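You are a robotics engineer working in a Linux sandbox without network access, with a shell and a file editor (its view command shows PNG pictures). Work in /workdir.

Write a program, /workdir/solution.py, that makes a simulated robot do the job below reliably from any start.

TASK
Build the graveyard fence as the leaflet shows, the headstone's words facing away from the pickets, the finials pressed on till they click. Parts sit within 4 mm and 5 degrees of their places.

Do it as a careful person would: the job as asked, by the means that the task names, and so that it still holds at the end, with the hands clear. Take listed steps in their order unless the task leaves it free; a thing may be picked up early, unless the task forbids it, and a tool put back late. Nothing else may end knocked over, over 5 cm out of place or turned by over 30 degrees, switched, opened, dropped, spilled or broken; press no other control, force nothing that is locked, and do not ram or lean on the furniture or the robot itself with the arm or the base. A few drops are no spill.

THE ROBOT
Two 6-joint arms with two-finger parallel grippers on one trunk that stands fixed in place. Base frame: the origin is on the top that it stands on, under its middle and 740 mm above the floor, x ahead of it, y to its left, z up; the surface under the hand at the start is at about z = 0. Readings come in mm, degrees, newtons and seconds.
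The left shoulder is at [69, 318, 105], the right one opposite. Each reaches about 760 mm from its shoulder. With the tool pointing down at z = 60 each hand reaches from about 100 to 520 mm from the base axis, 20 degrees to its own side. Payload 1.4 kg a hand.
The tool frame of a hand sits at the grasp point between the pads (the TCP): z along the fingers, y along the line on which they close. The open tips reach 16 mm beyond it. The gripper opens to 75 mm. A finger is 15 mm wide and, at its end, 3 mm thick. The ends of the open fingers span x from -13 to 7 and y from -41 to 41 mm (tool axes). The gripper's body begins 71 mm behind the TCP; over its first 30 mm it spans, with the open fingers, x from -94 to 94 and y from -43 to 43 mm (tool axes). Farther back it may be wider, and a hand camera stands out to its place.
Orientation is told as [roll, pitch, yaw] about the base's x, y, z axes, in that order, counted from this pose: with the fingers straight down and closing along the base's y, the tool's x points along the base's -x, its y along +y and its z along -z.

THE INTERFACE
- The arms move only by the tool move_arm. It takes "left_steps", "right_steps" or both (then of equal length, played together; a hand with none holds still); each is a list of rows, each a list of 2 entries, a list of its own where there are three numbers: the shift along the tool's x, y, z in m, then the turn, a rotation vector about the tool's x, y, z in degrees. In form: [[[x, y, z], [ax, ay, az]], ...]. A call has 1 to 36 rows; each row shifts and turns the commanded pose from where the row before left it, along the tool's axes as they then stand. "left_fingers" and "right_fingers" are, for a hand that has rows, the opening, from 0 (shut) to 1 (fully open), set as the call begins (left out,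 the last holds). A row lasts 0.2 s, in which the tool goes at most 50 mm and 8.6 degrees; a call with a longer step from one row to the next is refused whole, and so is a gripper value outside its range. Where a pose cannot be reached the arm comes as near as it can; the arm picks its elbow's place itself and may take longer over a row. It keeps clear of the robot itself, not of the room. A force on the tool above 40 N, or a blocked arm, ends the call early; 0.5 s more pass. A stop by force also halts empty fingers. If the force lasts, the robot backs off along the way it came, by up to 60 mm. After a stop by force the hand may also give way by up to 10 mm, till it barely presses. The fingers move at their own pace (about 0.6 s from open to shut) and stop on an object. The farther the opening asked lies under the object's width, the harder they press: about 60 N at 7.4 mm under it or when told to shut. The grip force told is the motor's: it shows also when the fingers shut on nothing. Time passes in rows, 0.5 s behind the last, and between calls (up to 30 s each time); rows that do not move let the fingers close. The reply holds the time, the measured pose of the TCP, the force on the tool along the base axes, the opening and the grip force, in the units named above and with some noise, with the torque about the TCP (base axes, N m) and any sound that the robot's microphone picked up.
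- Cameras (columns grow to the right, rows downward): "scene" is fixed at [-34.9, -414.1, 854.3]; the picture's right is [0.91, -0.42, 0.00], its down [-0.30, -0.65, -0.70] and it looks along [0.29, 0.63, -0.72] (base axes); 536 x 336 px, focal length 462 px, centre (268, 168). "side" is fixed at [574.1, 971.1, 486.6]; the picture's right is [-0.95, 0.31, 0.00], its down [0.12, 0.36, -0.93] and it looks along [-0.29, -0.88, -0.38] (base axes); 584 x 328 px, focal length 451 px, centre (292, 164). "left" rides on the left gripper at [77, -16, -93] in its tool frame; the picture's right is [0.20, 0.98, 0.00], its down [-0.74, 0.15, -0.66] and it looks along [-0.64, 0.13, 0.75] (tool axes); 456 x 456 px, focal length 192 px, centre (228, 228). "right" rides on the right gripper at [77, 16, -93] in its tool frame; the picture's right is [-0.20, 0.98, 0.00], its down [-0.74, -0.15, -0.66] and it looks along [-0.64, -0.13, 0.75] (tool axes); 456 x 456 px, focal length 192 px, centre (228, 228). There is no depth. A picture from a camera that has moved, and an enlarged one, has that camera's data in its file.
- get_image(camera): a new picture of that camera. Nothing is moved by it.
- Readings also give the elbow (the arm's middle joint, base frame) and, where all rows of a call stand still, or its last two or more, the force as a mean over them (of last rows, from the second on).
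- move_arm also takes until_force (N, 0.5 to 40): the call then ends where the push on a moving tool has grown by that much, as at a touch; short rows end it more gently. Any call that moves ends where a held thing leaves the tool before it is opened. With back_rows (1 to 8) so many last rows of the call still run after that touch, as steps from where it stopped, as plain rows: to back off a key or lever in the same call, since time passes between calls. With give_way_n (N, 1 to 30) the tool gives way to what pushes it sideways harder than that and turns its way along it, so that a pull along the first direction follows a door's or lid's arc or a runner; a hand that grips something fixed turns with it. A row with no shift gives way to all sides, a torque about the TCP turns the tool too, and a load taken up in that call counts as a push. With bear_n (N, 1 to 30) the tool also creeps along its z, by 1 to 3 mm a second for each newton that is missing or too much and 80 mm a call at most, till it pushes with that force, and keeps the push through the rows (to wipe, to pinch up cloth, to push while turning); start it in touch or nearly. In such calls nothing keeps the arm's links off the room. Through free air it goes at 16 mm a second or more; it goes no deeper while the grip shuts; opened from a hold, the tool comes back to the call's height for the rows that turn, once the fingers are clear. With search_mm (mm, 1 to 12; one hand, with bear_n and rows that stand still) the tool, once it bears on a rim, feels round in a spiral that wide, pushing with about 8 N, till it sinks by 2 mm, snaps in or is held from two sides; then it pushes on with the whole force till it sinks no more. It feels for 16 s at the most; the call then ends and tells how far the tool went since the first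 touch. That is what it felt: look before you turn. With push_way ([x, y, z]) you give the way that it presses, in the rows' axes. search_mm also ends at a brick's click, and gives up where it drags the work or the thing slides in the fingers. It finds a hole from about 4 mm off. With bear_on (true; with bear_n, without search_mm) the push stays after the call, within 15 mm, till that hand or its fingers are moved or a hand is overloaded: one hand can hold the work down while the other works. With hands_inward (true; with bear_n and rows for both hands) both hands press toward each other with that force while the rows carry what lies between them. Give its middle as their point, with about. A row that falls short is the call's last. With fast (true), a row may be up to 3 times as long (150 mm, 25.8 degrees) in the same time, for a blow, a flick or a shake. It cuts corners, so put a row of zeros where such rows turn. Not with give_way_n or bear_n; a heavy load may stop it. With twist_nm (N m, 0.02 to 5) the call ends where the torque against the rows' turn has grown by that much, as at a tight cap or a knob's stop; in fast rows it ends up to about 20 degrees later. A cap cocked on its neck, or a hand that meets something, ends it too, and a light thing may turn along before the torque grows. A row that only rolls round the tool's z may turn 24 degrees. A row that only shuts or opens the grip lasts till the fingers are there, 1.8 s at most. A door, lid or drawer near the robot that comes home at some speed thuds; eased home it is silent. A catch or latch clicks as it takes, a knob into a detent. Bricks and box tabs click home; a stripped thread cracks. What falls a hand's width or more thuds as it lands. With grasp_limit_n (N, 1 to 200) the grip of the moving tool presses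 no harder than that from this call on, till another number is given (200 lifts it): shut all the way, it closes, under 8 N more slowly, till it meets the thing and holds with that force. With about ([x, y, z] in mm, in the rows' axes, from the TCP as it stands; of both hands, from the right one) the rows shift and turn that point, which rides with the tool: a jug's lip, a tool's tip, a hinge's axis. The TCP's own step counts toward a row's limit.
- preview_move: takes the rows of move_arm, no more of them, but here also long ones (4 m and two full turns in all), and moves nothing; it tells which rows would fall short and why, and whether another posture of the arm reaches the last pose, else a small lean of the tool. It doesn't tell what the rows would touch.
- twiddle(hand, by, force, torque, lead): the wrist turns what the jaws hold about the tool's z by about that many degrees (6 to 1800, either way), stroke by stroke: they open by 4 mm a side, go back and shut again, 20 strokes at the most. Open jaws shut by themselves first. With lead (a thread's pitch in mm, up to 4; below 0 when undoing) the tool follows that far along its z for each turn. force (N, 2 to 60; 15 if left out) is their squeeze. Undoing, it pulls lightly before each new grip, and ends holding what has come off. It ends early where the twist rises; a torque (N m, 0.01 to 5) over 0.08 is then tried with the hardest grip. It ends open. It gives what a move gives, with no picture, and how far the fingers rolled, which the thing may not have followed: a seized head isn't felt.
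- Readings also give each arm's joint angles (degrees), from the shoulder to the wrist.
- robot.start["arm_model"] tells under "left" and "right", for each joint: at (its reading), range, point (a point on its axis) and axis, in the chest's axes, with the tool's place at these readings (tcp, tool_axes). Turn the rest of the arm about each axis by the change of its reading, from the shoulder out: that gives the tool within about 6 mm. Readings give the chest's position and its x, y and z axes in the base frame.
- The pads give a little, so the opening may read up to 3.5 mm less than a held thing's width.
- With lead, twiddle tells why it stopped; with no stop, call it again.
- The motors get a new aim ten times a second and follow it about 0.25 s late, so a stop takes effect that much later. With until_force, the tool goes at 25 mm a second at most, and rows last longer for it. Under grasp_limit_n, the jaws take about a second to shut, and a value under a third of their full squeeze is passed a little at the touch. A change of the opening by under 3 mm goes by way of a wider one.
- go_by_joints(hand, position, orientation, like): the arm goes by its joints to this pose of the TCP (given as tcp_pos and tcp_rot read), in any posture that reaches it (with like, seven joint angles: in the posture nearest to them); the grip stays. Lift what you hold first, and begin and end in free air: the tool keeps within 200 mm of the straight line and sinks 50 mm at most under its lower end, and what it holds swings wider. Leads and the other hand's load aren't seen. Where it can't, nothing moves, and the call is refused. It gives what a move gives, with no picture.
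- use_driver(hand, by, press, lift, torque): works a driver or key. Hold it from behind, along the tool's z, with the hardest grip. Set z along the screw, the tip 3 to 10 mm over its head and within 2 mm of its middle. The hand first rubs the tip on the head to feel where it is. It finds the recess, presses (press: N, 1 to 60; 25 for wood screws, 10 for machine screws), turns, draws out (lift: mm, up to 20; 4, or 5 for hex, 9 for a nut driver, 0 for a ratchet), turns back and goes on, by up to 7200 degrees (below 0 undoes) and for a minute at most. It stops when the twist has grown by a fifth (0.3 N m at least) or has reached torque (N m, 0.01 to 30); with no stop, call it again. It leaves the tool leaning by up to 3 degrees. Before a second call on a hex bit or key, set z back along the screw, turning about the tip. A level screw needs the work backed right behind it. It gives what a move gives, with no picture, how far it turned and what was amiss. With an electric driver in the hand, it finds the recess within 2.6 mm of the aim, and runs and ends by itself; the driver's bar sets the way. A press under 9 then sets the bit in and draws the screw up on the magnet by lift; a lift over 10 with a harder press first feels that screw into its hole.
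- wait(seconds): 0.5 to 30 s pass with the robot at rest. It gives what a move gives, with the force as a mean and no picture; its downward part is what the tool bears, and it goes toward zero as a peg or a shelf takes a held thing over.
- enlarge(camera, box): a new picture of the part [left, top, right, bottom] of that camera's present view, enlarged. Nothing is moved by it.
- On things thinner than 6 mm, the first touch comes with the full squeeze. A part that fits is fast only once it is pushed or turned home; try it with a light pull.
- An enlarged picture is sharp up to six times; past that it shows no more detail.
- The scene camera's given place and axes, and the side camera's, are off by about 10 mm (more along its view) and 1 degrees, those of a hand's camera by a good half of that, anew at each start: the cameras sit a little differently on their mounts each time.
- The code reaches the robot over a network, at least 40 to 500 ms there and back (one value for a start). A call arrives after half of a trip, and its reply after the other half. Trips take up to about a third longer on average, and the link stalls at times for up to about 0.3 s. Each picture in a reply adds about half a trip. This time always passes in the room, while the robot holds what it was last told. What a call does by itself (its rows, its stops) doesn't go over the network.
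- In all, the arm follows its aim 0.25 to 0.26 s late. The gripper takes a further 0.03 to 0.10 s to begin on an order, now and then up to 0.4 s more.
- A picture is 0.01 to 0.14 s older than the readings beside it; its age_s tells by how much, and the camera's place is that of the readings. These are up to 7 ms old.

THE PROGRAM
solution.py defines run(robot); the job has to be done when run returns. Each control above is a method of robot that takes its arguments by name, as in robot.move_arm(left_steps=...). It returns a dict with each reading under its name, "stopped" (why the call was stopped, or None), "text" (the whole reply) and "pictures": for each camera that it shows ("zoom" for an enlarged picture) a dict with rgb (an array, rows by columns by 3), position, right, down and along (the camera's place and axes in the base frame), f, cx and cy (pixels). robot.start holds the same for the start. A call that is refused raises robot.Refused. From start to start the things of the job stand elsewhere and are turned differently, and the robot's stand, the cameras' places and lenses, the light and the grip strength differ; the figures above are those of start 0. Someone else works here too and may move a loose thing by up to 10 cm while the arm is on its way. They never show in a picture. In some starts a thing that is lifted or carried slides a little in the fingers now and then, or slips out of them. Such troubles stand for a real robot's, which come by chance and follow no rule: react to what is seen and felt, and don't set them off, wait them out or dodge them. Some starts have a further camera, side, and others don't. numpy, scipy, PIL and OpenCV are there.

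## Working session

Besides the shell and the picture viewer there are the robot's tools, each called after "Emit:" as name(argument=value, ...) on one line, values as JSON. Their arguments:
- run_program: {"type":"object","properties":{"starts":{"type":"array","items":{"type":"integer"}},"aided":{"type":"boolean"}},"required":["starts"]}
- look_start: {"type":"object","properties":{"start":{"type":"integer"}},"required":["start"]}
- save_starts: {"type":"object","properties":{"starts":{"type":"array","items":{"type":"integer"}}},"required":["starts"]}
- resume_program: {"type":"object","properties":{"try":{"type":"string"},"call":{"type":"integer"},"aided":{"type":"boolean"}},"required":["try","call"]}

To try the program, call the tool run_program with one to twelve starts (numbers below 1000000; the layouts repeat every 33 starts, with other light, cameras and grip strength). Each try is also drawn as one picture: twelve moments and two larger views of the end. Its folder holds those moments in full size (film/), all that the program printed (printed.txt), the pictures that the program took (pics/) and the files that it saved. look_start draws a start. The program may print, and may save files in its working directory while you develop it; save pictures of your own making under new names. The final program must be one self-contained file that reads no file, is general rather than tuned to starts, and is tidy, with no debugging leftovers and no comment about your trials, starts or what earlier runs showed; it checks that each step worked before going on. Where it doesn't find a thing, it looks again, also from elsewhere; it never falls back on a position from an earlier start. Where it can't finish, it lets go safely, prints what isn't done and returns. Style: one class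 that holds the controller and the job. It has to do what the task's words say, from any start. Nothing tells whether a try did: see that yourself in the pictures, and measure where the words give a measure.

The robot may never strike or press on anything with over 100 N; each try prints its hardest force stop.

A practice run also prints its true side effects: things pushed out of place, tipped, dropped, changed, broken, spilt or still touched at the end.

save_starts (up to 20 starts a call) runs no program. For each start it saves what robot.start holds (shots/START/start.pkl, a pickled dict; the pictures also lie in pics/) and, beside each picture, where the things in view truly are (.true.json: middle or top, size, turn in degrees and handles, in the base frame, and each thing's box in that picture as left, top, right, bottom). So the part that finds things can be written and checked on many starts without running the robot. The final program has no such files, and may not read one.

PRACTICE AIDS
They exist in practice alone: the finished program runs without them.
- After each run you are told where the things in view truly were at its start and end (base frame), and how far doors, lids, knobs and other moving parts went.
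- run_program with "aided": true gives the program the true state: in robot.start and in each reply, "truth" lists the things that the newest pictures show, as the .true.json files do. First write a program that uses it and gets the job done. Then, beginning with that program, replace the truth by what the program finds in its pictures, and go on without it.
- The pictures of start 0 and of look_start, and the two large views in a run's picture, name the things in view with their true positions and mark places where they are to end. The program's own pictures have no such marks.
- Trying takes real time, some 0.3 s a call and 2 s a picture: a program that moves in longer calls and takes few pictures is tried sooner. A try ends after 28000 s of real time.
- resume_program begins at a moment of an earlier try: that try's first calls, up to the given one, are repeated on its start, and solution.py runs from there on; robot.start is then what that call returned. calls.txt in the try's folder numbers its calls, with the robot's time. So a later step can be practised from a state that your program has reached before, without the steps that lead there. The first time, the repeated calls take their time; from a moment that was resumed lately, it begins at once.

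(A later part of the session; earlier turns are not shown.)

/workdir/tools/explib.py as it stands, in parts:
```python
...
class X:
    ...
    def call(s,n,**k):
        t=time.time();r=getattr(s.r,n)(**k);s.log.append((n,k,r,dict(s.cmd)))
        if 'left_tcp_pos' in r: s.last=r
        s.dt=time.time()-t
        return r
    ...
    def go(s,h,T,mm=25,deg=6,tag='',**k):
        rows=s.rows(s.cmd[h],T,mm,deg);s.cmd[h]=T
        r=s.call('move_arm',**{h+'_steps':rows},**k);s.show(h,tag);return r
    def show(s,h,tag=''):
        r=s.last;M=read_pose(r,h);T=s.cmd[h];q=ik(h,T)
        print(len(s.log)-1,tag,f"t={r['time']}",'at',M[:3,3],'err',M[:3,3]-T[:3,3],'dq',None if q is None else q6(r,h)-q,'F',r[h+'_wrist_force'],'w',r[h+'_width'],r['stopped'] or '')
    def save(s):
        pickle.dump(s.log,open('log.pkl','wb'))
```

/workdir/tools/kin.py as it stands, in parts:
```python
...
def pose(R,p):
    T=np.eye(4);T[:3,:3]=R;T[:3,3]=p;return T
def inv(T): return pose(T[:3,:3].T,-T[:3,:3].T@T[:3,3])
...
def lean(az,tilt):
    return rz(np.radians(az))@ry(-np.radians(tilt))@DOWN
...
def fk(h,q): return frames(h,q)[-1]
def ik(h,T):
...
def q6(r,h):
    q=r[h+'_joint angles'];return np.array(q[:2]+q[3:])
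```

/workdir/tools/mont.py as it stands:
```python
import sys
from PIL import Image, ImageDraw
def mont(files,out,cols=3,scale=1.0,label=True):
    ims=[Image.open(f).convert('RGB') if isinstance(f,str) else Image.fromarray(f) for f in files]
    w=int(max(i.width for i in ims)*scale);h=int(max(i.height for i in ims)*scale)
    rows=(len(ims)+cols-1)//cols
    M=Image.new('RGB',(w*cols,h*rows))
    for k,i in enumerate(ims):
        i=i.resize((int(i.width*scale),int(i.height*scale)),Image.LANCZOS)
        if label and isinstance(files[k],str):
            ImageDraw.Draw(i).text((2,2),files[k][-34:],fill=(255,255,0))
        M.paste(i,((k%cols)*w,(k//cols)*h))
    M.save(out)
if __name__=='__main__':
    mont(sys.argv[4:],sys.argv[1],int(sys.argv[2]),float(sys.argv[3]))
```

```bash
cd /workdir && ls runs/005_start2 runs/005_start2/pics | head -20; head -62 runs/005_start2/printed.txt | cut -c1-330
```

```text
runs/005_start2:
calls.txt
film
film.png
log.pkl
pics
printed.txt
solution.py

runs/005_start2/pics:
000_left.json
000_left.png
000_right.json
000_right.png
000_scene.json
000_scene.png
000_side.json
000_side.png
063_left.json
063_left.png
/workdir/runs/005_start2 ['.link', 'solution.py', 'printed.txt', 'pics']
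1 zero t=0.8 at [400.2 293.3 123.9] err [ 0.1 -0.3  0. ] dq [-0.    0.03 -0.07  0.04 -0.1  -0.  ] F [0.5, 0.5, 0.0] w 75.0 
2 zero t=1.7 at [400.2 293.3 123.9] err [ 0.1 -0.3  0. ] dq [-0.    0.03 -0.07  0.04 -0.1  -0.  ] F [-0.6, 0.6, 0.0] w 75.0 
3 zero t=2.6 at [400.2 293.3 123.9] err [ 0.1 -0.3  0. ] dq [-0.    0.03 -0.07  0.04 -0.1  -0.  ] F [-0.2, -0.3, 0.0] w 75.0 
time: 2.6
left_tcp_pos: [400.2, 293.3, 123.9]
left_tcp_rot: [-1.2, -0.5, -1.1]
left_wrist_force: [-0.2, -0.3, 0.0]
left_mean force: [0.17, 0.29, 0.18]
left_ft_torque: [-0.01, -0.01, 0.0]
left_width: 75.0
left_finger_force: 0.0
left_joint angles: [0.6, 24.8, 0.0, 74.4, 80.3, 88.8, -0.5]
left_elbow: [191.1, 299.0, 344.9]
right_tcp_pos: [399.5, -291.7, 118.3]
right_tcp_rot: [1.4, 0.0, -0.5]
right_wrist_force: [-0.4, 0.1, 0.1]
right_mean force: [-0.01, 0.53, -0.1]
right_ft_torque: [0.01, -0.01, -0.05]
right_width: 75.0
right_finger_force: 0.0
right_joint angles: [0.6, 25.0, 0.0, 75.4, 79.5, 88.6, 1.1]
right_elbow: [192.0, -299.1, 344.1]
left joints allow a turn about the tool's z of: [120.0, -120.0]
chest position: [-0.0, -0.0, 105.0]
chest axes: [[1.0, 0.0, 0.0], [0.0, 1.0, 0.0], [0.0, 0.0, 1.0]] [] 0.6111376285552979 ['stopped', 'text', 'time', 'left_tcp_pos', 'left_tcp_rot', 'left_wrist_force', 'left_mean force', 'left_ft_torque', 'left_width', 'left_finger_force', 'left_joint angles', 'left_elbow', 'right_tcp_pos', 'right_tcp_rot', 'right_wrist_force', 'r
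4  t=4.4 at [417.  282.9 227.1] err [-3.   2.9 -2.9] dq [-0.93  1.01 -1.03  1.87 -1.42 -1.25] F [3.2, 0.6, 3.0] w 75.0 
5  t=6.5 at [330.4 130.6 225.1] err [ 0.4  0.6 -4.9] dq [-0.56  1.29 -0.62  1.11 -0.68  0.19] F [1.4, -0.9, 2.8] w 75.0 
6 zero t=7.4 at [330.3 130.5 225. ] err [ 0.3  0.5 -5. ] dq [-0.46  1.29 -0.62  1.11 -0.68  0.19] F [2.4, -1.3, 1.9] w 75.0 
7 zero t=8.3 at [330.3 130.5 225. ] err [ 0.3  0.5 -5. ] dq [-0.46  1.29 -0.62  1.11 -0.68  0.19] F [2.0, -0.9, 2.7] w 75.0 
8 ax0 1 t=9.2 at [330.3 130.7 225. ] err [-0.7  0.7 -5. ] dq [-0.44  1.11 -0.46  1.13 -0.62  0.28] F [1.8, -0.9, 1.4] w 75.0 
9 ax0 1 t=10.1 at [330.3 130.6 224.9] err [-1.7  0.6 -5.1] dq [-0.23  0.93 -0.29  1.14 -0.57  0.38] F [1.0, -0.3, 1.0] w 75.0 
10 ax0 1 t=11.0 at [330.6 131.  224.9] err [-2.4  1.  -5.1] dq [-0.22  0.75 -0.12  1.16 -0.51  0.38] F [0.7, -0.5, 0.3] w 75.0 
11 ax0 1 t=11.9 at [331.2 131.9 225.1] err [-2.8  1.9 -4.9] dq [-0.31  0.57  0.04  1.07 -0.46  0.27] F [-0.3, -0.1, -0.3] w 75.0 
12 ax0 1 t=12.8 at [331.3 131.9 225.1] err [-3.7  1.9 -4.9] dq [-0.2   0.39  0.21  1.08 -0.4   0.37] F [-0.5, -0.2, -1.1] w 75.0 
13 ax0 1 t=13.7 at [331.6 132.2 225.2] err [-4.4  2.2 -4.8] dq [-0.19  0.21  0.38  1.09 -0.35  0.26] F [-1.3, -0.2, -0.6] w 75.0 
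14 ax0 -1 t=14.6 at [331.5 131.9 225.3] err [-3.5  1.9 -4.7] dq [-0.2   0.39  0.21  1.08 -0.4   0.17] F [-0.8, 0.4, -0.9] w 75.0 
15 ax0 -1 t=15.5 at [331.4 131.9 225.4] err [-2.6  1.9 -4.6] dq [-0.31  0.57  0.04  1.07 -0.46  0.07] F [-0.1, -0.2, -0.8] w 75.0 
16 ax0 -1 t=16.4 at [330.9 131.4 225.6] err [-2.1  1.4 -4.4] dq [-0.22  0.75 -0.12  1.06 -0.51  0.08] F [1.2, 0.3, 0.7] w 75.0 
17 ax0 -1 t=17.3 at [330.7 131.2 225.7] err [-1.3  1.2 -4.3] dq [-0.33  0.93 -0.29  1.04 -0.57 -0.02] F [1.0, 0.2, 0.8] w 75.0 
18 ax0 -1 t=18.2 at [330.5 130.9 225.7] err [-0.5  0.9 -4.3] dq [-0.34  1.11 -0.46  1.03 -0.62 -0.12] F [0.9, -0.5, 0.2] w 75.0 
19 ax0 -1 t=19.1 at [330.7 130.7 225.5] err [ 0.7  0.7 -4.5] dq [-0.46  1.29 -0.62  1.01 -0.68 -0.21] F [1.1, -0.1, 1.1] w 75.0 
20 ax0 -2 t=20.0 at [330.6 130.7 225.5] err [ 2.6  0.7 -4.5] dq [-0.68  1.64 -0.95  0.98 -0.69 -0.41] F [1.5, -0.4, 1.8] w 75.0 
21 ax0 -2 t=20.9 at [328.8 130.8 226.9] err [ 2.8  0.8 -3.1] dq [-0.71  1.49 -1.07  0.94 -0.81 -0.51] F [2.4, -1.2, 2.5] w 75.0 
22 ax0 -2 t=21.8 at [327.2 130.3 227.6] err [ 3.2  0.3 -2.4] dq [-0.74  1.55 -1.29  1.   -0.92 -0.71] F [2.4, -0.4, 2.6] w 75.0 
23 ax1 1 t=22.7 at [326.6 130.4 227.3] err [ 2.6 -0.6 -2.7] dq [-0.57  1.56 -1.19  0.9  -0.83 -0.56] F [2.4, -0.9, 1.9] w 75.0 
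24 ax1 1 t=23.6 at [325.7 131.  226.5] err [ 1.7 -1.  -3.5] dq [-0.39  1.58 -1.    0.89 -0.74 -0.4 ] F [2.8, -0.1, 2.7] w 75.0 
25 ax1 1 t=24.4 at [325.7 131.5 227. ] err [ 1.7 -1.5 -3. ] dq [-0.31  1.49 -1.1   0.88 -0.65 -0.34] F [1.5, -1.8, 1.4] w 75.0 
26 ax1 1 t=25.3 at [325.5 132.  226.4] err [ 1.5 -2.  -3.6] dq [-0.13  1.61 -1.    0.87 -0.56 -0.19] F [1.0, -1.9, 1.5] w 75.0 
27 ax1 1 t=26.2 at [325.4 132.3 226.8] err [ 1.4 -2.7 -3.2] dq [ 0.06  1.52 -1.11  0.87 -0.47 -0.03] F [2.1, -0.5, 2.1] w 75.0 
28 ax1 1 t=27.1 at [325.2 133.3 227.8] err [ 1.2 -2.7 -2.2] dq [ 0.04  1.53 -1.21  0.86 -0.48  0.13] F [1.5, -1.4, 2.5] w 75.0 
29 ax1 -1 t=28.0 at [325.1 133.2 227.8] err [ 1.1 -1.8 -2.2] dq [-0.04  1.42 -1.11  0.87 -0.47 -0.03] F [1.8, -0.6, 1.4] w 75.0 
30 ax1 -1 t=28.9 at [325.  133.2 227.2] err [ 1.  -0.8 -2.8] dq [-0.23  1.21 -0.9   0.87 -0.56 -0.19] F [2.1, -1.9, 1.0] w 75.0 
31 ax1 -1 t=29.8 at [324.5 132.3 227.1] err [ 0.5 -0.7 -2.9] dq [-0.21  1.19 -0.8   0.88 -0.65 -0.34] F [1.1, -1.4, 2.5] w 75.0 
32 ax1 -1 t=30.7 at [324.3 132.  227.1] err [ 0.3  0.  -2.9] dq [-0.39  1.08 -0.7   0.89 -0.74 -0.4 ] F [1.8, -0.4, 1.0] w 75.0 
33 ax1 -1 t=31.6 at [323.9 131.7 226.9] err [-0.1  0.7 -3.1] dq [-0.47  0.96 -0.49  0.9  -0.83 -0.56] F [2.2, -0.2, 1.6] w 75.0 
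34 ax1 -1 t=32.5 at [323.5 131.2 226.9] err [-0.5  1.2 -3.1] dq [-0.54  0.85 -0.39  0.9  -0.92 -0.71] F [1.4, -0.4, 1.6] w 75.0 
35 ax1 -2 t=33.4 at [322.3 128.7 227. ] err [-1.7  0.7 -3. ] dq [-0.4   0.61 -0.17  0.91 -1.   -0.82] F [1.7, 0.2, 0.2] w 75.0 
36 ax1 -2 t=34.3 at [321.8 127.9 226.9] err [-2.2  1.9 -3.1] dq [-0.55  0.37 -0.06  0.92 -1.17 -0.92] F [0.4, 0.9, -0.3] w 75.0 
37 ax1 -2 t=35.2 at [321.2 126.6 226.9] err [-2.8  2.6 -3.1] dq [-0.7   0.13  0.17  0.93 -1.35 -1.03] F [0.2, 2.0, -0.2] w 75.0 
38 ax2 1 t=36.1 at [321.2 126.5 227. ] err [-2.8  2.5 -4. ] dq [-0.6   0.05  0.49  0.69 -1.25 -0.93] F [-0.5, 1.2, -1.3] w 75.0 
39 ax2 1 t=37.0 at [321.2 126.4 227. ] err [-2.8  2.4 -5. ] dq [-0.6  -0.04  0.81  0.46 -1.25 -0.93] F [-0.5, 1.6, -1.4] w 75.0 
```

```bash
cd /workdir && cat >> tools/explib.py <<'E'
    def goq(s,h,q,tag='',speed=30,**k):
        q0=ik(h,s.cmd[h])
        for n in range(1,200):
            Ts=[fk(h,q0+(q-q0)*i/n) for i in range(n+1)]
            D=[inv(a)@b for a,b in zip(Ts,Ts[1:])]
            rows=[[(d[:3,3]/1000).tolist(),Rot.from_matrix(d[:3,:3]).as_rotvec(degrees=True).tolist()] for d in D]
            if max(np.linalg.norm(r[0]) for r in rows)<speed/1000 and max(np.linalg.norm(r[1]) for r in rows)<8: break
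        s.cmd[h]=Ts[-1]
        for i in range(0,len(rows),36):
            r=s.call('move_arm',**{h+'_steps':rows[i:i+36]},**k)
        s.show(h,tag);return r
def camT(h):
    s=1 if h=='left' else -1
    R=np.array([[s*.20,.98,0],[-.74,s*.15,-.66],[-.643,s*.133,.754]]).T
    return pose(Rot.from_matrix(R).as_matrix(),[77,-16*s,-93])
E
cat > exp.py <<'E'
def run(robot):
    x=X(robot);h='left'
    tr=robot.start['truth'];tr=tr['things'] if isinstance(tr,dict) else tr
    by=np.mean([t['centre'][1] for t in tr if 'picket' in t['name']]);tgt=np.array([250,by-200,20.])
    def zoom(cam,P,mm):
        c=robot.start['pictures'][cam];d=np.array(P)-c['position'];z=d@c['along'];u=c['cx']+c['f']*(d@c['right'])/z;v=c['cy']+c['f']*(d@c['down'])/z;r=mm*c['f']/z
        try: x.call('enlarge',camera=cam,box=[int(u-r),int(v-r),int(u+r),int(v+r)])
        except robot.Refused as e: print('refused',e)
    for cam in('scene','side'):
        zoom(cam,x.cmd[h][:3,3]+[0,0,70],110)
    x.go(h,pose(lean(0,30),[420,280,260]))
    for cam in('scene','side'):
        zoom(cam,[250,by,85],100);zoom(cam,[250,by-160,20],70);zoom(cam,[250,by-280,20],70);zoom(cam,[330,by-410,40],50)
        for t in tr:
            if t['name']=='finial' and t['centre'][0]<200: zoom(cam,t['centre'],50)
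            if 'rail' in t['name']: zoom(cam,t['centre'],100)
    rng=np.random.default_rng(1)
    def ok(q):
        T=fk(h,q);C=T@camT(h)
        return T[2,3]>215 and C[2,3]>225 and T[0,3]<430 and min(T[0,3],C[0,3])>110 and np.hypot(C[0,3]-60,C[1,3]-300)>110
    n=0
    while n<36:
        q=rng.uniform([-30,-50,15,-30,20,-112],[80,40,110,84,160,112])
        if not ok(q): continue
        C=fk(h,q)@camT(h);p=(inv(C)@np.r_[tgt,1])[:3]
        if p[2]<150 or abs(p[0]/p[2])>.5 or not -.85<p[1]/p[2]<-.25 or np.linalg.norm(p)>420: continue
        q0=ik(h,x.cmd[h])
        if not all(ok(q0+(q-q0)*t) for t in np.linspace(0,1,15)): continue
        r=x.goq(h,q,tag=str(q));n+=1
        if np.abs(q6(r,h)-q).max()>4: print(r['text'])
        x.call('get_image',camera=h)
        if n%4==0: zoom('scene',(x.cmd[h]@[0,0,-60,1])[:3],110)
    x.save()
E
cat tools/kin.py tools/explib.py exp.py > solution.py
```

```text
(no output)
```

Emit:
run_program(starts=[2,11], aided=true)

```text
start 2: the program ran to its end; ended at 123 s after 98 calls; force stops 0; side effects: none; picture: runs/006_start2/film.png
truly, at the start (base frame, mm): short picket middle [222.0, 353.0, 74.0], turned -90.0 degrees; tall picket middle [278.0, 353.0, 89.0], turned -90.0 degrees; tall picket middle [278.0, 298.0, 89.0], turned -81.0 degrees; short picket middle [222.0, 297.0, 74.0], turned -90.0 degrees; fence cross rail middle [377.0, 102.0, 6.0], turned -114.0 degrees; small headstone middle [330.0, -85.0, 44.0], turned -90.0 degrees; finial middle [410.0, -132.0, 24.0], turned -86.0 degrees; finial middle [159.0, 52.0, 24.0], turned -94.0 degrees; finial middle [150.0, 1.0, 24.0], turned -59.0 degrees; finial middle [419.0, -43.0, 24.0], turned 101.0 degrees; bat head middle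 [312.0, -223.0, 25.0], turned -150.0 degrees; fence leaflet middle [581.0, 237.0, 133.0], turned -96.0 degrees; right bat wing middle [234.0, -277.0, 8.0], turned 180.0 degrees; bat body middle [257.0, -435.0, 42.0], turned 180.0 degrees; bat leaflet middle [614.0, -435.0, 133.0], turned -90.0 degrees
truly, at the end (base frame, mm): short picket middle [222.0, 353.0, 74.0], turned -90.0 degrees; tall picket middle [278.0, 353.0, 89.0], turned -90.0 degrees; tall picket middle [278.0, 298.0, 89.0], turned -81.0 degrees; short picket middle [222.0, 297.0, 74.0], turned -90.0 degrees; fence cross rail middle [377.0, 102.0, 6.0], turned -114.0 degrees; small headstone middle [330.0, -85.0, 44.0], turned -90.0 degrees; finial middle [410.0, -132.0, 24.0], turned -86.0 degrees; finial middle [159.0, 52.0, 24.0], turned -94.0 degrees; finial middle [150.0, 1.0, 24.0], turned -59.0 degrees; finial middle [419.0, -43.0, 24.0], turned 101.0 degrees; bat head middle [312.0, -223.0, 25.0], turned -150.0 degrees; right bat wing middle [234.0, -277.0, 8.0], turned 180.0 degrees; bat body middle [257.0, -435.0, 42.0], turned 180.0 degrees; bat leaflet middle [614.0, -435.0, 133.0], turned -90.0 degrees; fence leaflet middle [581.0, 237.0, 133.0], turned -96.0 degrees
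7.05] t=79.3 at [219.6 164.7 269.3] err [-7.04 -1.06 -1.94] dq [-0.57  0.3  -0.17  1.6  -2.2  -0.65] F [0.7, 0.3, 0.1] w 75.0 
67 [ 21.39 -22.56 103.39  82.5   81.34  94.88] t=82.5 at [245.8 155.8 232.6] err [4.85 0.08 6.52] dq [ 0.41 -0.64 -0.69 -1.5   1.16 -1.78] F [-1.3, -0.6, 0.7] w 75.0 
69 [49.43 -7.02 87.47 78.5  85.27 24.15] t=86.8 at [201.9  80.8 228. ] err [-8.02  4.58 -2.08] dq [-0.33 -0.78  1.13  1.2  -1.17  1.85] F [-1.6, 1.8, -1.4] w 75.0 
72 [ 13.4  -28.87 106.67  78.81  76.63  48.28] t=89.7 at [221.6 191.2 225.4] err [-0.15  2.11 -0.14] dq [ 0.7   0.87 -1.07  0.99  1.37 -1.08] F [1.6, 0.2, 2.0] w 75.0 
74 [  6.15 -23.59 105.9   72.16  55.89  41.56] t=91.4 at [243.8 164.9 243.8] err [-6.02  3.46 -4.92] dq [ 0.65 -0.81  0.4   1.54  2.61  1.44] F [-1.0, -0.5, -0.9] w 75.0 
76 [ 40.95 -22.89 106.4   69.69  92.29  94.35] t=93.6 at [227.4  97.1 226.1] err [-9.13 -0.45  5.04] dq [-0.35 -0.51 -0.7   1.21 -2.69 -2.65] F [0.1, -0.8, 2.2] w 75.0 
78 [ 22.77 -17.05  94.28  82.85  83.81  41.32] t=95.8 at [248.7 169.3 234.6] err [ 6.11 -3.27 -2.14] dq [ 0.93 -0.35  1.02 -2.15  1.69  3.48] F [-1.0, 0.1, -2.2] w 75.0 
81 [ 32.79 -12.87  95.22  74.53  70.72  18.52] t=98.2 at [226.5 116.7 229.5] err [-3.89  7.48 -0.43] dq [-0.19 -0.83  0.18  1.67  1.68  1.88] F [-0.7, 0.0, 0.1] w 75.0 
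83 [ 20.69  -5.37  90.43  83.67  83.83 109.2 ] t=102.9 at [310.2 136.  222.5] err [-4.18 -4.65  1.28] dq [ 0.41 -0.93  1.07 -1.17 -1.13 -2.  ] F [-2.0, 0.1, -2.0] w 75.0 
85 [  9.83  -9.96  88.99  82.81  61.31 -98.79] t=109.6 at [332.6 210.8 231.5] err [ -0.99   0.48 -12.39] dq [ 0.87  0.96  1.21 -0.41  1.59  2.89] F [-0.3, 0.4, -0.7] w 75.0 
87 [ 45.66 -14.15  93.64  78.    98.08 -37.6 ] t=111.8 at [261.9 158.7 233.8] err [-3.74 -2.34 -0.54] dq [-0.46  1.05 -1.34  2.1  -2.88 -3.3 ] F [2.1, -0.1, 1.8] w 75.0 
90 [ 53.69 -27.28 106.36  72.44  95.49 -54.35] t=114.3 at [229.3 161.  225.9] err [-1.43  6.39  0.68] dq [ 0.01  0.58 -0.96  1.96  1.21  2.05] F [0.3, -0.6, 2.3] w 75.0 
92 [ 56.36 -41.7  107.3   77.12  87.95 -82.  ] t=117.4 at [198.8 166.4 269.7] err [ 5.41 -1.02  7.82] dq [ 0.44  0.2  -0.8  -1.52  2.05  2.6 ] F [0.9, 0.3, 0.8] w 75.0 
94 [ 51.06 -33.03 106.98  74.92  88.49 -84.37] t=119.6 at [221.9 158.6 243.5] err [-4.53  1.9   0.65] dq [ 0.54 -0.37 -0.28  0.88 -0.09  0.97] F [-1.8, 0.0, 0.3] w 75.0 
96 [ 50.92 -26.44 106.58  73.77  87.96 -66.48] t=122.4 at [224.5 152.1 217. ] err [-3.43  4.33 -0.73] dq [ 0.08 -0.66  0.22  1.33 -0.06 -1.92] F [-0.1, 0.4, -0.4] w 75.0

start 11: the program ran to its end; ended at 115 s after 100 calls; force stops 0; side effects: none; picture: runs/006_start11/film.png
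truly, at the start (base frame, mm): short picket middle [222.0, 353.0, 74.0], turned -90.0 degrees; tall picket middle [278.0, 353.0, 89.0], turned -90.0 degrees; tall picket middle [278.0, 297.0, 89.0], turned -81.0 degrees; short picket middle [222.0, 297.0, 74.0], turned -90.0 degrees; fence cross rail middle [398.0, 77.0, 6.0], turned 88.0 degrees; small headstone middle [330.0, -85.0, 44.0], turned -90.0 degrees; finial middle [102.0, 82.0, 24.0], turned 153.0 degrees; finial middle [145.0, 149.0, 24.0], turned -49.0 degrees; finial middle [189.0, -85.0, 24.0], turned 129.0 degrees; finial middle [240.0, -125.0, 24.0], turned 25.0 degrees; bat head middle [312.0, -223.0, 25.0], turned -150.0 degrees; right bat wing middle [234.0, -277.0, 8.0], turned 180.0 degrees; bat body middle [257.0, -435.0, 42.0], turned 180.0 degrees; bat leaflet middle [614.0, -435.0, 133.0], turned -90.0 degrees; fence leaflet middle [583.0, 40.0, 133.0], turned -82.0 degrees
truly, at the end (base frame, mm): short picket middle [222.0, 353.0, 74.0], turned -90.0 degrees; tall picket middle [278.0, 353.0, 89.0], turned -90.0 degrees; tall picket middle [278.0, 297.0, 89.0], turned -81.0 degrees; short picket middle [222.0, 297.0, 74.0], turned -90.0 degrees; fence cross rail middle [398.0, 77.0, 6.0], turned 88.0 degrees; small headstone middle [330.0, -85.0, 44.0], turned -90.0 degrees; finial middle [102.0, 82.0, 24.0], turned 153.0 degrees; finial middle [145.0, 149.0, 24.0], turned -49.0 degrees; finial middle [189.0, -85.0, 24.0], turned 129.0 degrees; finial middle [240.0, -125.0, 24.0], turned 25.0 degrees; bat head middle [312.0, -223.0, 25.0], turned -150.0 degrees; right bat wing middle [234.0, -277.0, 8.0], turned 180.0 degrees; bat body middle [257.0, -435.0, 42.0], turned 180.0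 degrees; bat leaflet middle [614.0, -435.0, 133.0], turned -90.0 degrees; fence leaflet middle [583.0, 40.0, 133.0], turned -82.0 degrees
3.3 at [217.1 165.6 261.5] err [-9.54 -0.16 -9.74] dq [-0.47  0.1   1.23  1.8  -2.1  -0.75] F [0.5, 0.8, -0.7] w 74.9 
67 [ 21.39 -22.56 103.39  82.5   81.34  94.88] t=76.5 at [247.6 155.7 232.1] err [ 6.65 -0.02  6.02] dq [ 0.01 -0.24 -0.89 -1.6   0.96 -2.28] F [-0.4, -1.0, 0.2] w 74.9 
69 [49.43 -7.02 87.47 78.5  85.27 24.15] t=80.7 at [200.8  82.7 227.4] err [-9.12  6.48 -2.68] dq [-0.13 -0.88  1.23  1.5  -0.67  1.45] F [-1.4, 1.6, -1.4] w 74.9 
72 [ 13.4  -28.87 106.67  78.81  76.63  48.28] t=83.5 at [221.6 191.  227.4] err [-0.15  1.91  1.86] dq [ 0.5   0.17 -0.87  0.49  1.07 -0.98] F [0.2, -0.5, 2.3] w 74.9 
74 [  6.15 -23.59 105.9   72.16  55.89  41.56] t=85.0 at [245.  166.1 244.9] err [-4.82  4.66 -3.82] dq [-0.05 -0.11 -0.2   2.24  2.11  0.64] F [0.2, -0.3, -0.1] w 74.9 
76 [ 40.95 -22.89 106.4   69.69  92.29  94.35] t=87.0 at [226.7  98.3 225. ] err [-9.83  0.75  3.94] dq [-0.35 -0.71 -0.4   1.31 -2.49 -3.05] F [0.3, 0.3, 1.6] w 74.9 
78 [ 22.77 -17.05  94.28  82.85  83.81  41.32] t=89.0 at [248.3 171.6 234.6] err [ 5.71 -0.97 -2.14] dq [ 0.03 -0.65  1.32 -2.05  1.09  2.68] F [-2.6, -0.6, -2.1] w 74.9 
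81 [ 32.79 -12.87  95.22  74.53  70.72  18.52] t=91.2 at [226.3 116.9 229.2] err [-4.09  7.68 -0.73] dq [-0.49 -0.63  0.18  1.87  1.28  1.48] F [-0.8, -0.1, -0.3] w 74.9 
83 [ 20.69  -5.37  90.43  83.67  83.83 109.2 ] t=95.7 at [311.9 136.9 220.8] err [-2.48 -3.75 -0.42] dq [ 0.11 -0.73  1.17 -1.47 -1.13 -2.3 ] F [-1.5, 0.1, -2.1] w 74.9 
85 [  9.83  -9.96  88.99  82.81  61.31 -98.79] t=102.3 at [334.1 211.2 232.9] err [  0.51   0.88 -10.99] dq [ 0.47  1.06  1.01 -0.41  1.09  1.79] F [-0.2, -1.3, -1.5] w 74.9 
87 [ 45.66 -14.15  93.64  78.    98.08 -37.6 ] t=104.3 at [262.2 158.9 232.3] err [-3.44 -2.14 -2.04] dq [-0.26  0.75 -0.74  1.6  -2.58 -3.3 ] F [1.5, -1.3, 2.5] w 74.9 
90 [ 53.69 -27.28 106.36  72.44  95.49 -54.35] t=106.5 at [230.2 163.1 226.4] err [-0.53  8.49  1.18] dq [-0.99  0.48 -1.06  2.16  0.61  1.15] F [0.8, -0.3, 1.5] w 74.9 
92 [ 56.36 -41.7  107.3   77.12  87.95 -82.  ] t=109.7 at [198.8 165.  270.8] err [ 5.41 -2.42  8.92] dq [-0.16  0.2  -1.   -1.42  0.95  1.2 ] F [0.6, -0.8, 1.4] w 74.9 
94 [ 51.06 -33.03 106.98  74.92  88.49 -84.37] t=111.7 at [226.2 159.3 246.1] err [-0.23  2.6   3.25] dq [ 0.14 -0.17 -0.68  0.68  0.81  0.77] F [-0.9, -0.3, 0.8] w 74.9 
96 [ 50.92 -26.44 106.58  73.77  87.96 -66.48] t=114.4 at [226.7 153.1 219.3] err [-1.23  5.33  1.57] dq [ 0.18 -0.26 -0.38  1.63  0.74 -2.02] F [-1.7, -0.7, -0.4] w 74.9
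```

```bash
cd /workdir; grep -v "^[0-9]" runs/006_start2/printed.txt | head; python3 tools/mont.py v/a.png 3 1.1 $(ls runs/006_start2/pics/*zoom*.png | head -2) $(ls runs/006_start11/pics/*zoom*.png | head -2) $(ls runs/006_start2/pics/*zoom*.png | tail -5);  python3 tools/mont.py v/b.png 4 1 $(ls runs/006_start2/pics/*left*.png | head -9 | tail -8)
```

```text
(no output)
```

View /workdir/v/a.png

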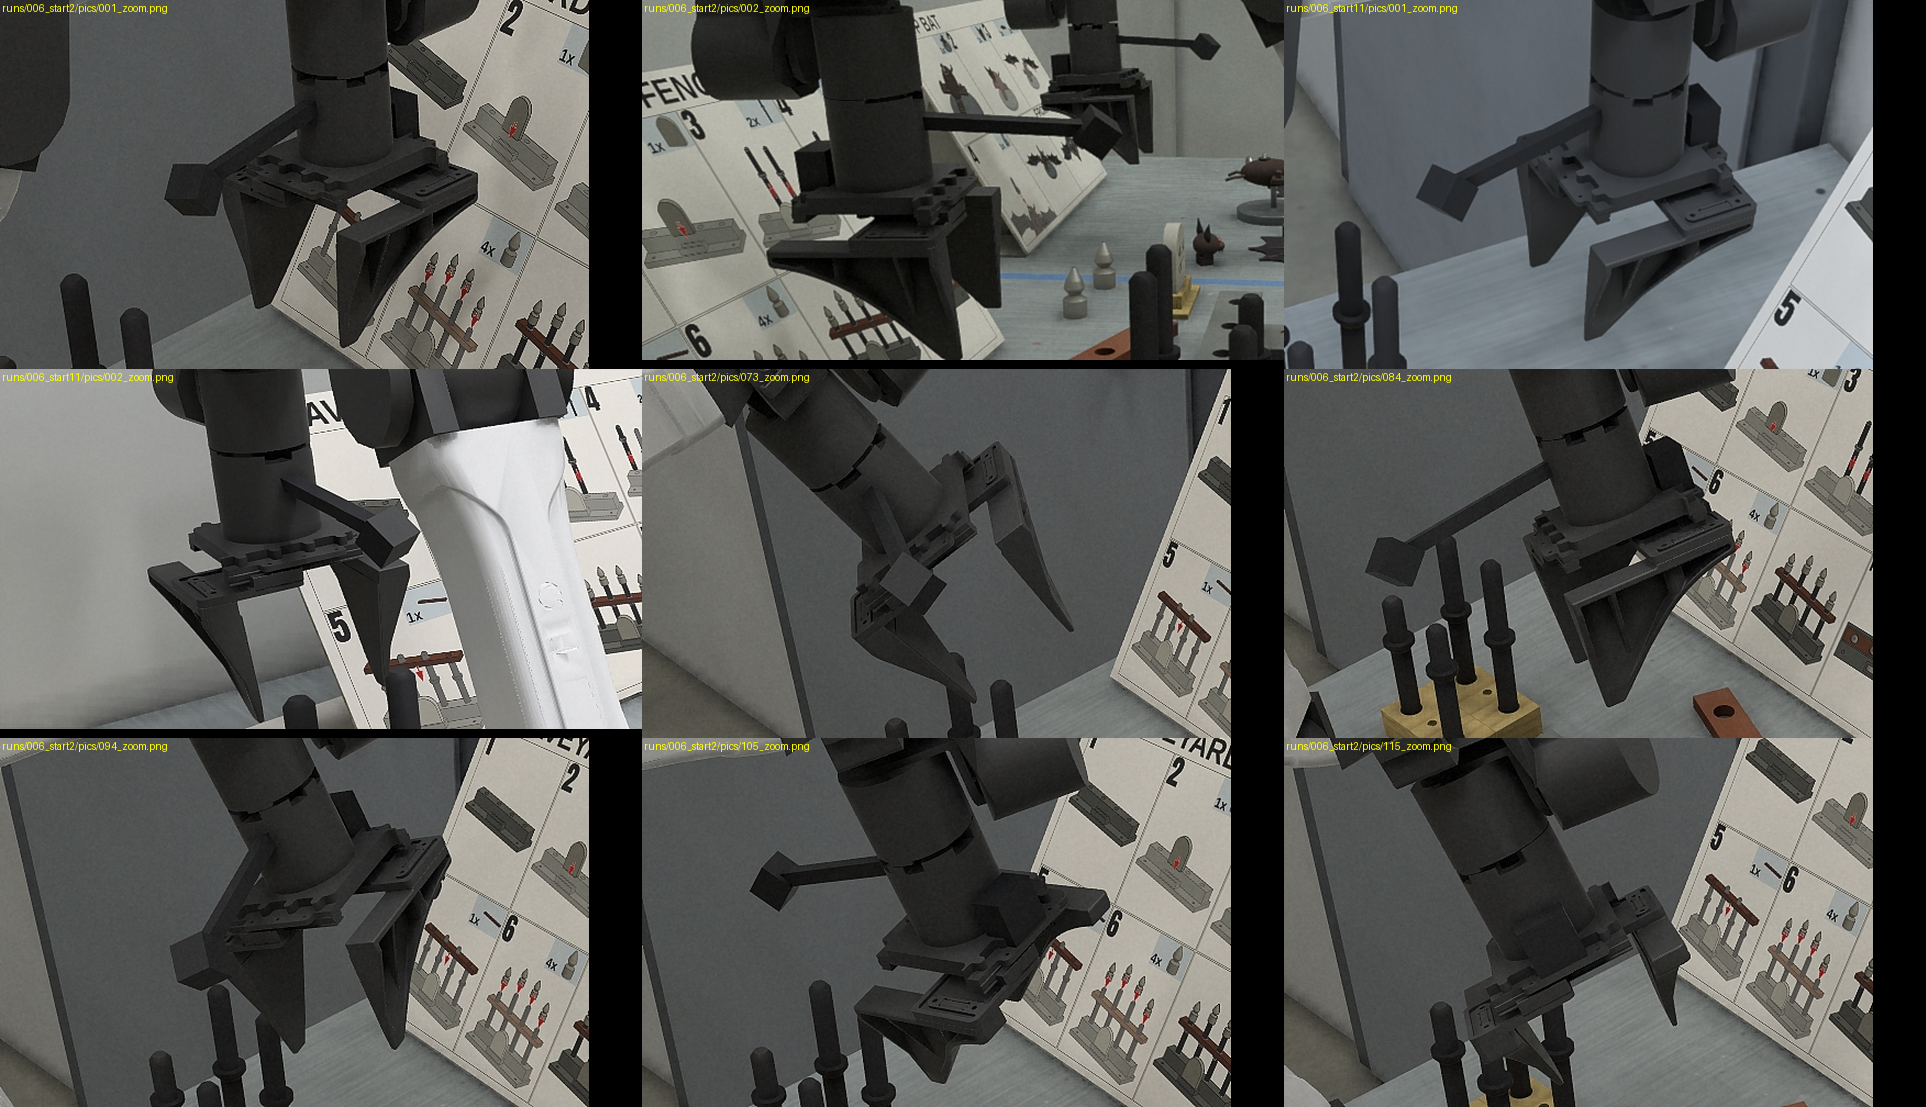

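View /workdir/v/b.png

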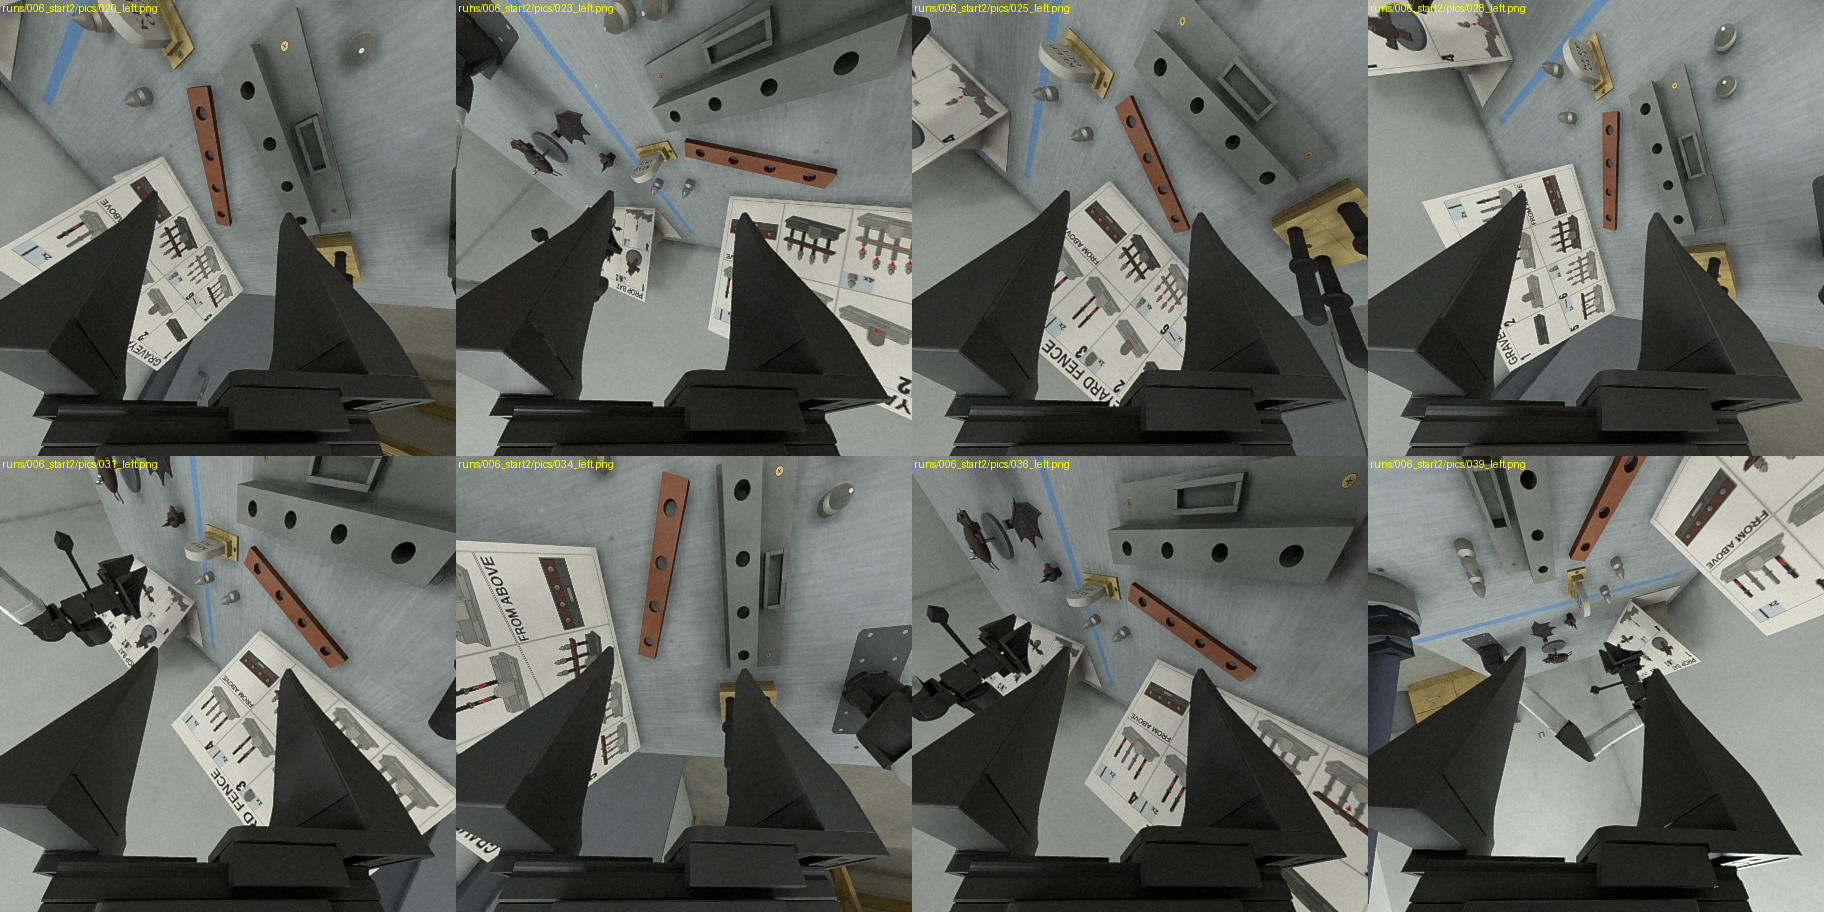

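```bash
cd /workdir && python3 - <<'E'
import json,numpy as np
np.set_printoptions(precision=1,suppress=True,linewidth=200)
def bp(n,uv,z):
    c=json.load(open(f'runs/003_start0/pics/{n:03d}_zoom.json'))
    d=np.array(c['along'])+(uv[0]-c['cx'])/c['f']*np.array(c['right'])+(uv[1]-c['cy'])/c['f']*np.array(c['down']);p=np.array(c['position'])
    return p+d*(z-p[2])/d[2]
for nm,pts,zs in [('plate bottom',[(279,312)],[0]),('plate',[(145,63),(280,305),(383,265)],[8]),('ridge bot',[(325,279)],[8]),('ridge',[(190,25),(329,253),(374,236)],[36,38,40]),('holes',[(226,41),(259,94),(294,151),(331,213)],[38]),('slot',[(195,128),(224,120),(261,184),(232,193)],[22]),('screw',[(173,70),(289,274)],[8]),('fin',[(121,106),(431,146)],[48])]:
    for z in zs: print(nm,*[bp(6,p,z) for p in pts])
o=584
for nm,pts,zs in [('blk bot',[(784,326),(905,286)],[0]),('blk',[(734,203),(783,293),(906,254)],[34,36]),('tops',[(755,99),(787,152)],[141]),('T',[(833,39),(867,90)],[171]),('collar',[(759,141),(791,192),(835,117),(869,168)],[100,105])]:
    for z in zs: print(nm,*[bp(7,(p[0]-o,p[1]),z) for p in pts])
o=1168
for nm,pts,zs in [('hold bot',[(1363,295)],[0]),('hold',[(1255,124),(1364,289),(1441,256)],[6]),('fr',[(1284,122),(1368,246),(1415,226)],[20]),('fr bot',[(1366,262)],[6]),('screw',[(1297,114),(1397,263)],[6]),('fin',[(1596,108)],[48])]:
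    for z in zs: print(nm,*[bp(8,(p[0]-o,p[1]),z) for p in pts])
E
python3 tools/mont.py v/a.png 3 1.1 $(ls runs/006_start2/pics/*zoom*.png | sed -n '10,15p')
```

```text
plate bottom [200.1  39.4   0. ]
plate [198.9 280.7   8. ] [200.8  39.8   8. ] [280.   38.1   8. ]
ridge bot [238.1  45.1   8. ]
ridge [237.9 279.3  36. ] [240.8  46.9  36. ] [275.1  46.1  36. ]
ridge [237.2 277.6  38. ] [240.1  45.8  38. ] [274.4  45.   38. ]
ridge [236.6 275.9  40. ] [239.5  44.7  40. ] [273.6  43.9  40. ]
holes [255.9 250.5  38. ] [256.5 191.8  38. ] [256.7 133.2  38. ] [256.3  74.2  38. ]
slot [204.9 194.2  22. ] [227.6 192.   22. ] [227.8 127.4  22. ] [205.5 129.   22. ]
screw [216.2 264.7   8. ] [217.2  59.2   8. ]
fin [156.3 216.7  48. ] [343.9  89.3  48. ]
blk bot [204.7 315.5   0. ] [292.7 314.8   0. ]
blk [206.  405.5  34. ] [205.2 313.5  34. ] [292.3 311.9  34. ]
blk [205.4 403.5  36. ] [204.6 311.7  36. ] [291.5 310.2  36. ]
tops [219.9 381.6 141. ] [219.8 327.  141. ]
T [274.4 381.3 171. ] [274.  327.2 171. ]
collar [221.8 387.1 100. ] [222.8 333.8 100. ] [275.9 388.1 100. ] [276.5 333.4 100. ]
collar [220.1 381.8 105. ] [221.1 328.8 105. ] [273.9 382.7 105. ] [274.4 328.4 105. ]
hold bot [309.2 -84.4   0. ]
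hold [307.5   2.2   6. ] [308.6 -84.6   6. ] [345.9 -85.4   6. ]
fr [313.7  -9.1  20. ] [314.8 -74.4  20. ] [337.5 -74.8  20. ]
fr bot [316.  -74.6   6. ]
screw [326.9  -1.2   6. ] [327.5 -80.4   6. ]
fin [424.2 -71.9  48. ]
```

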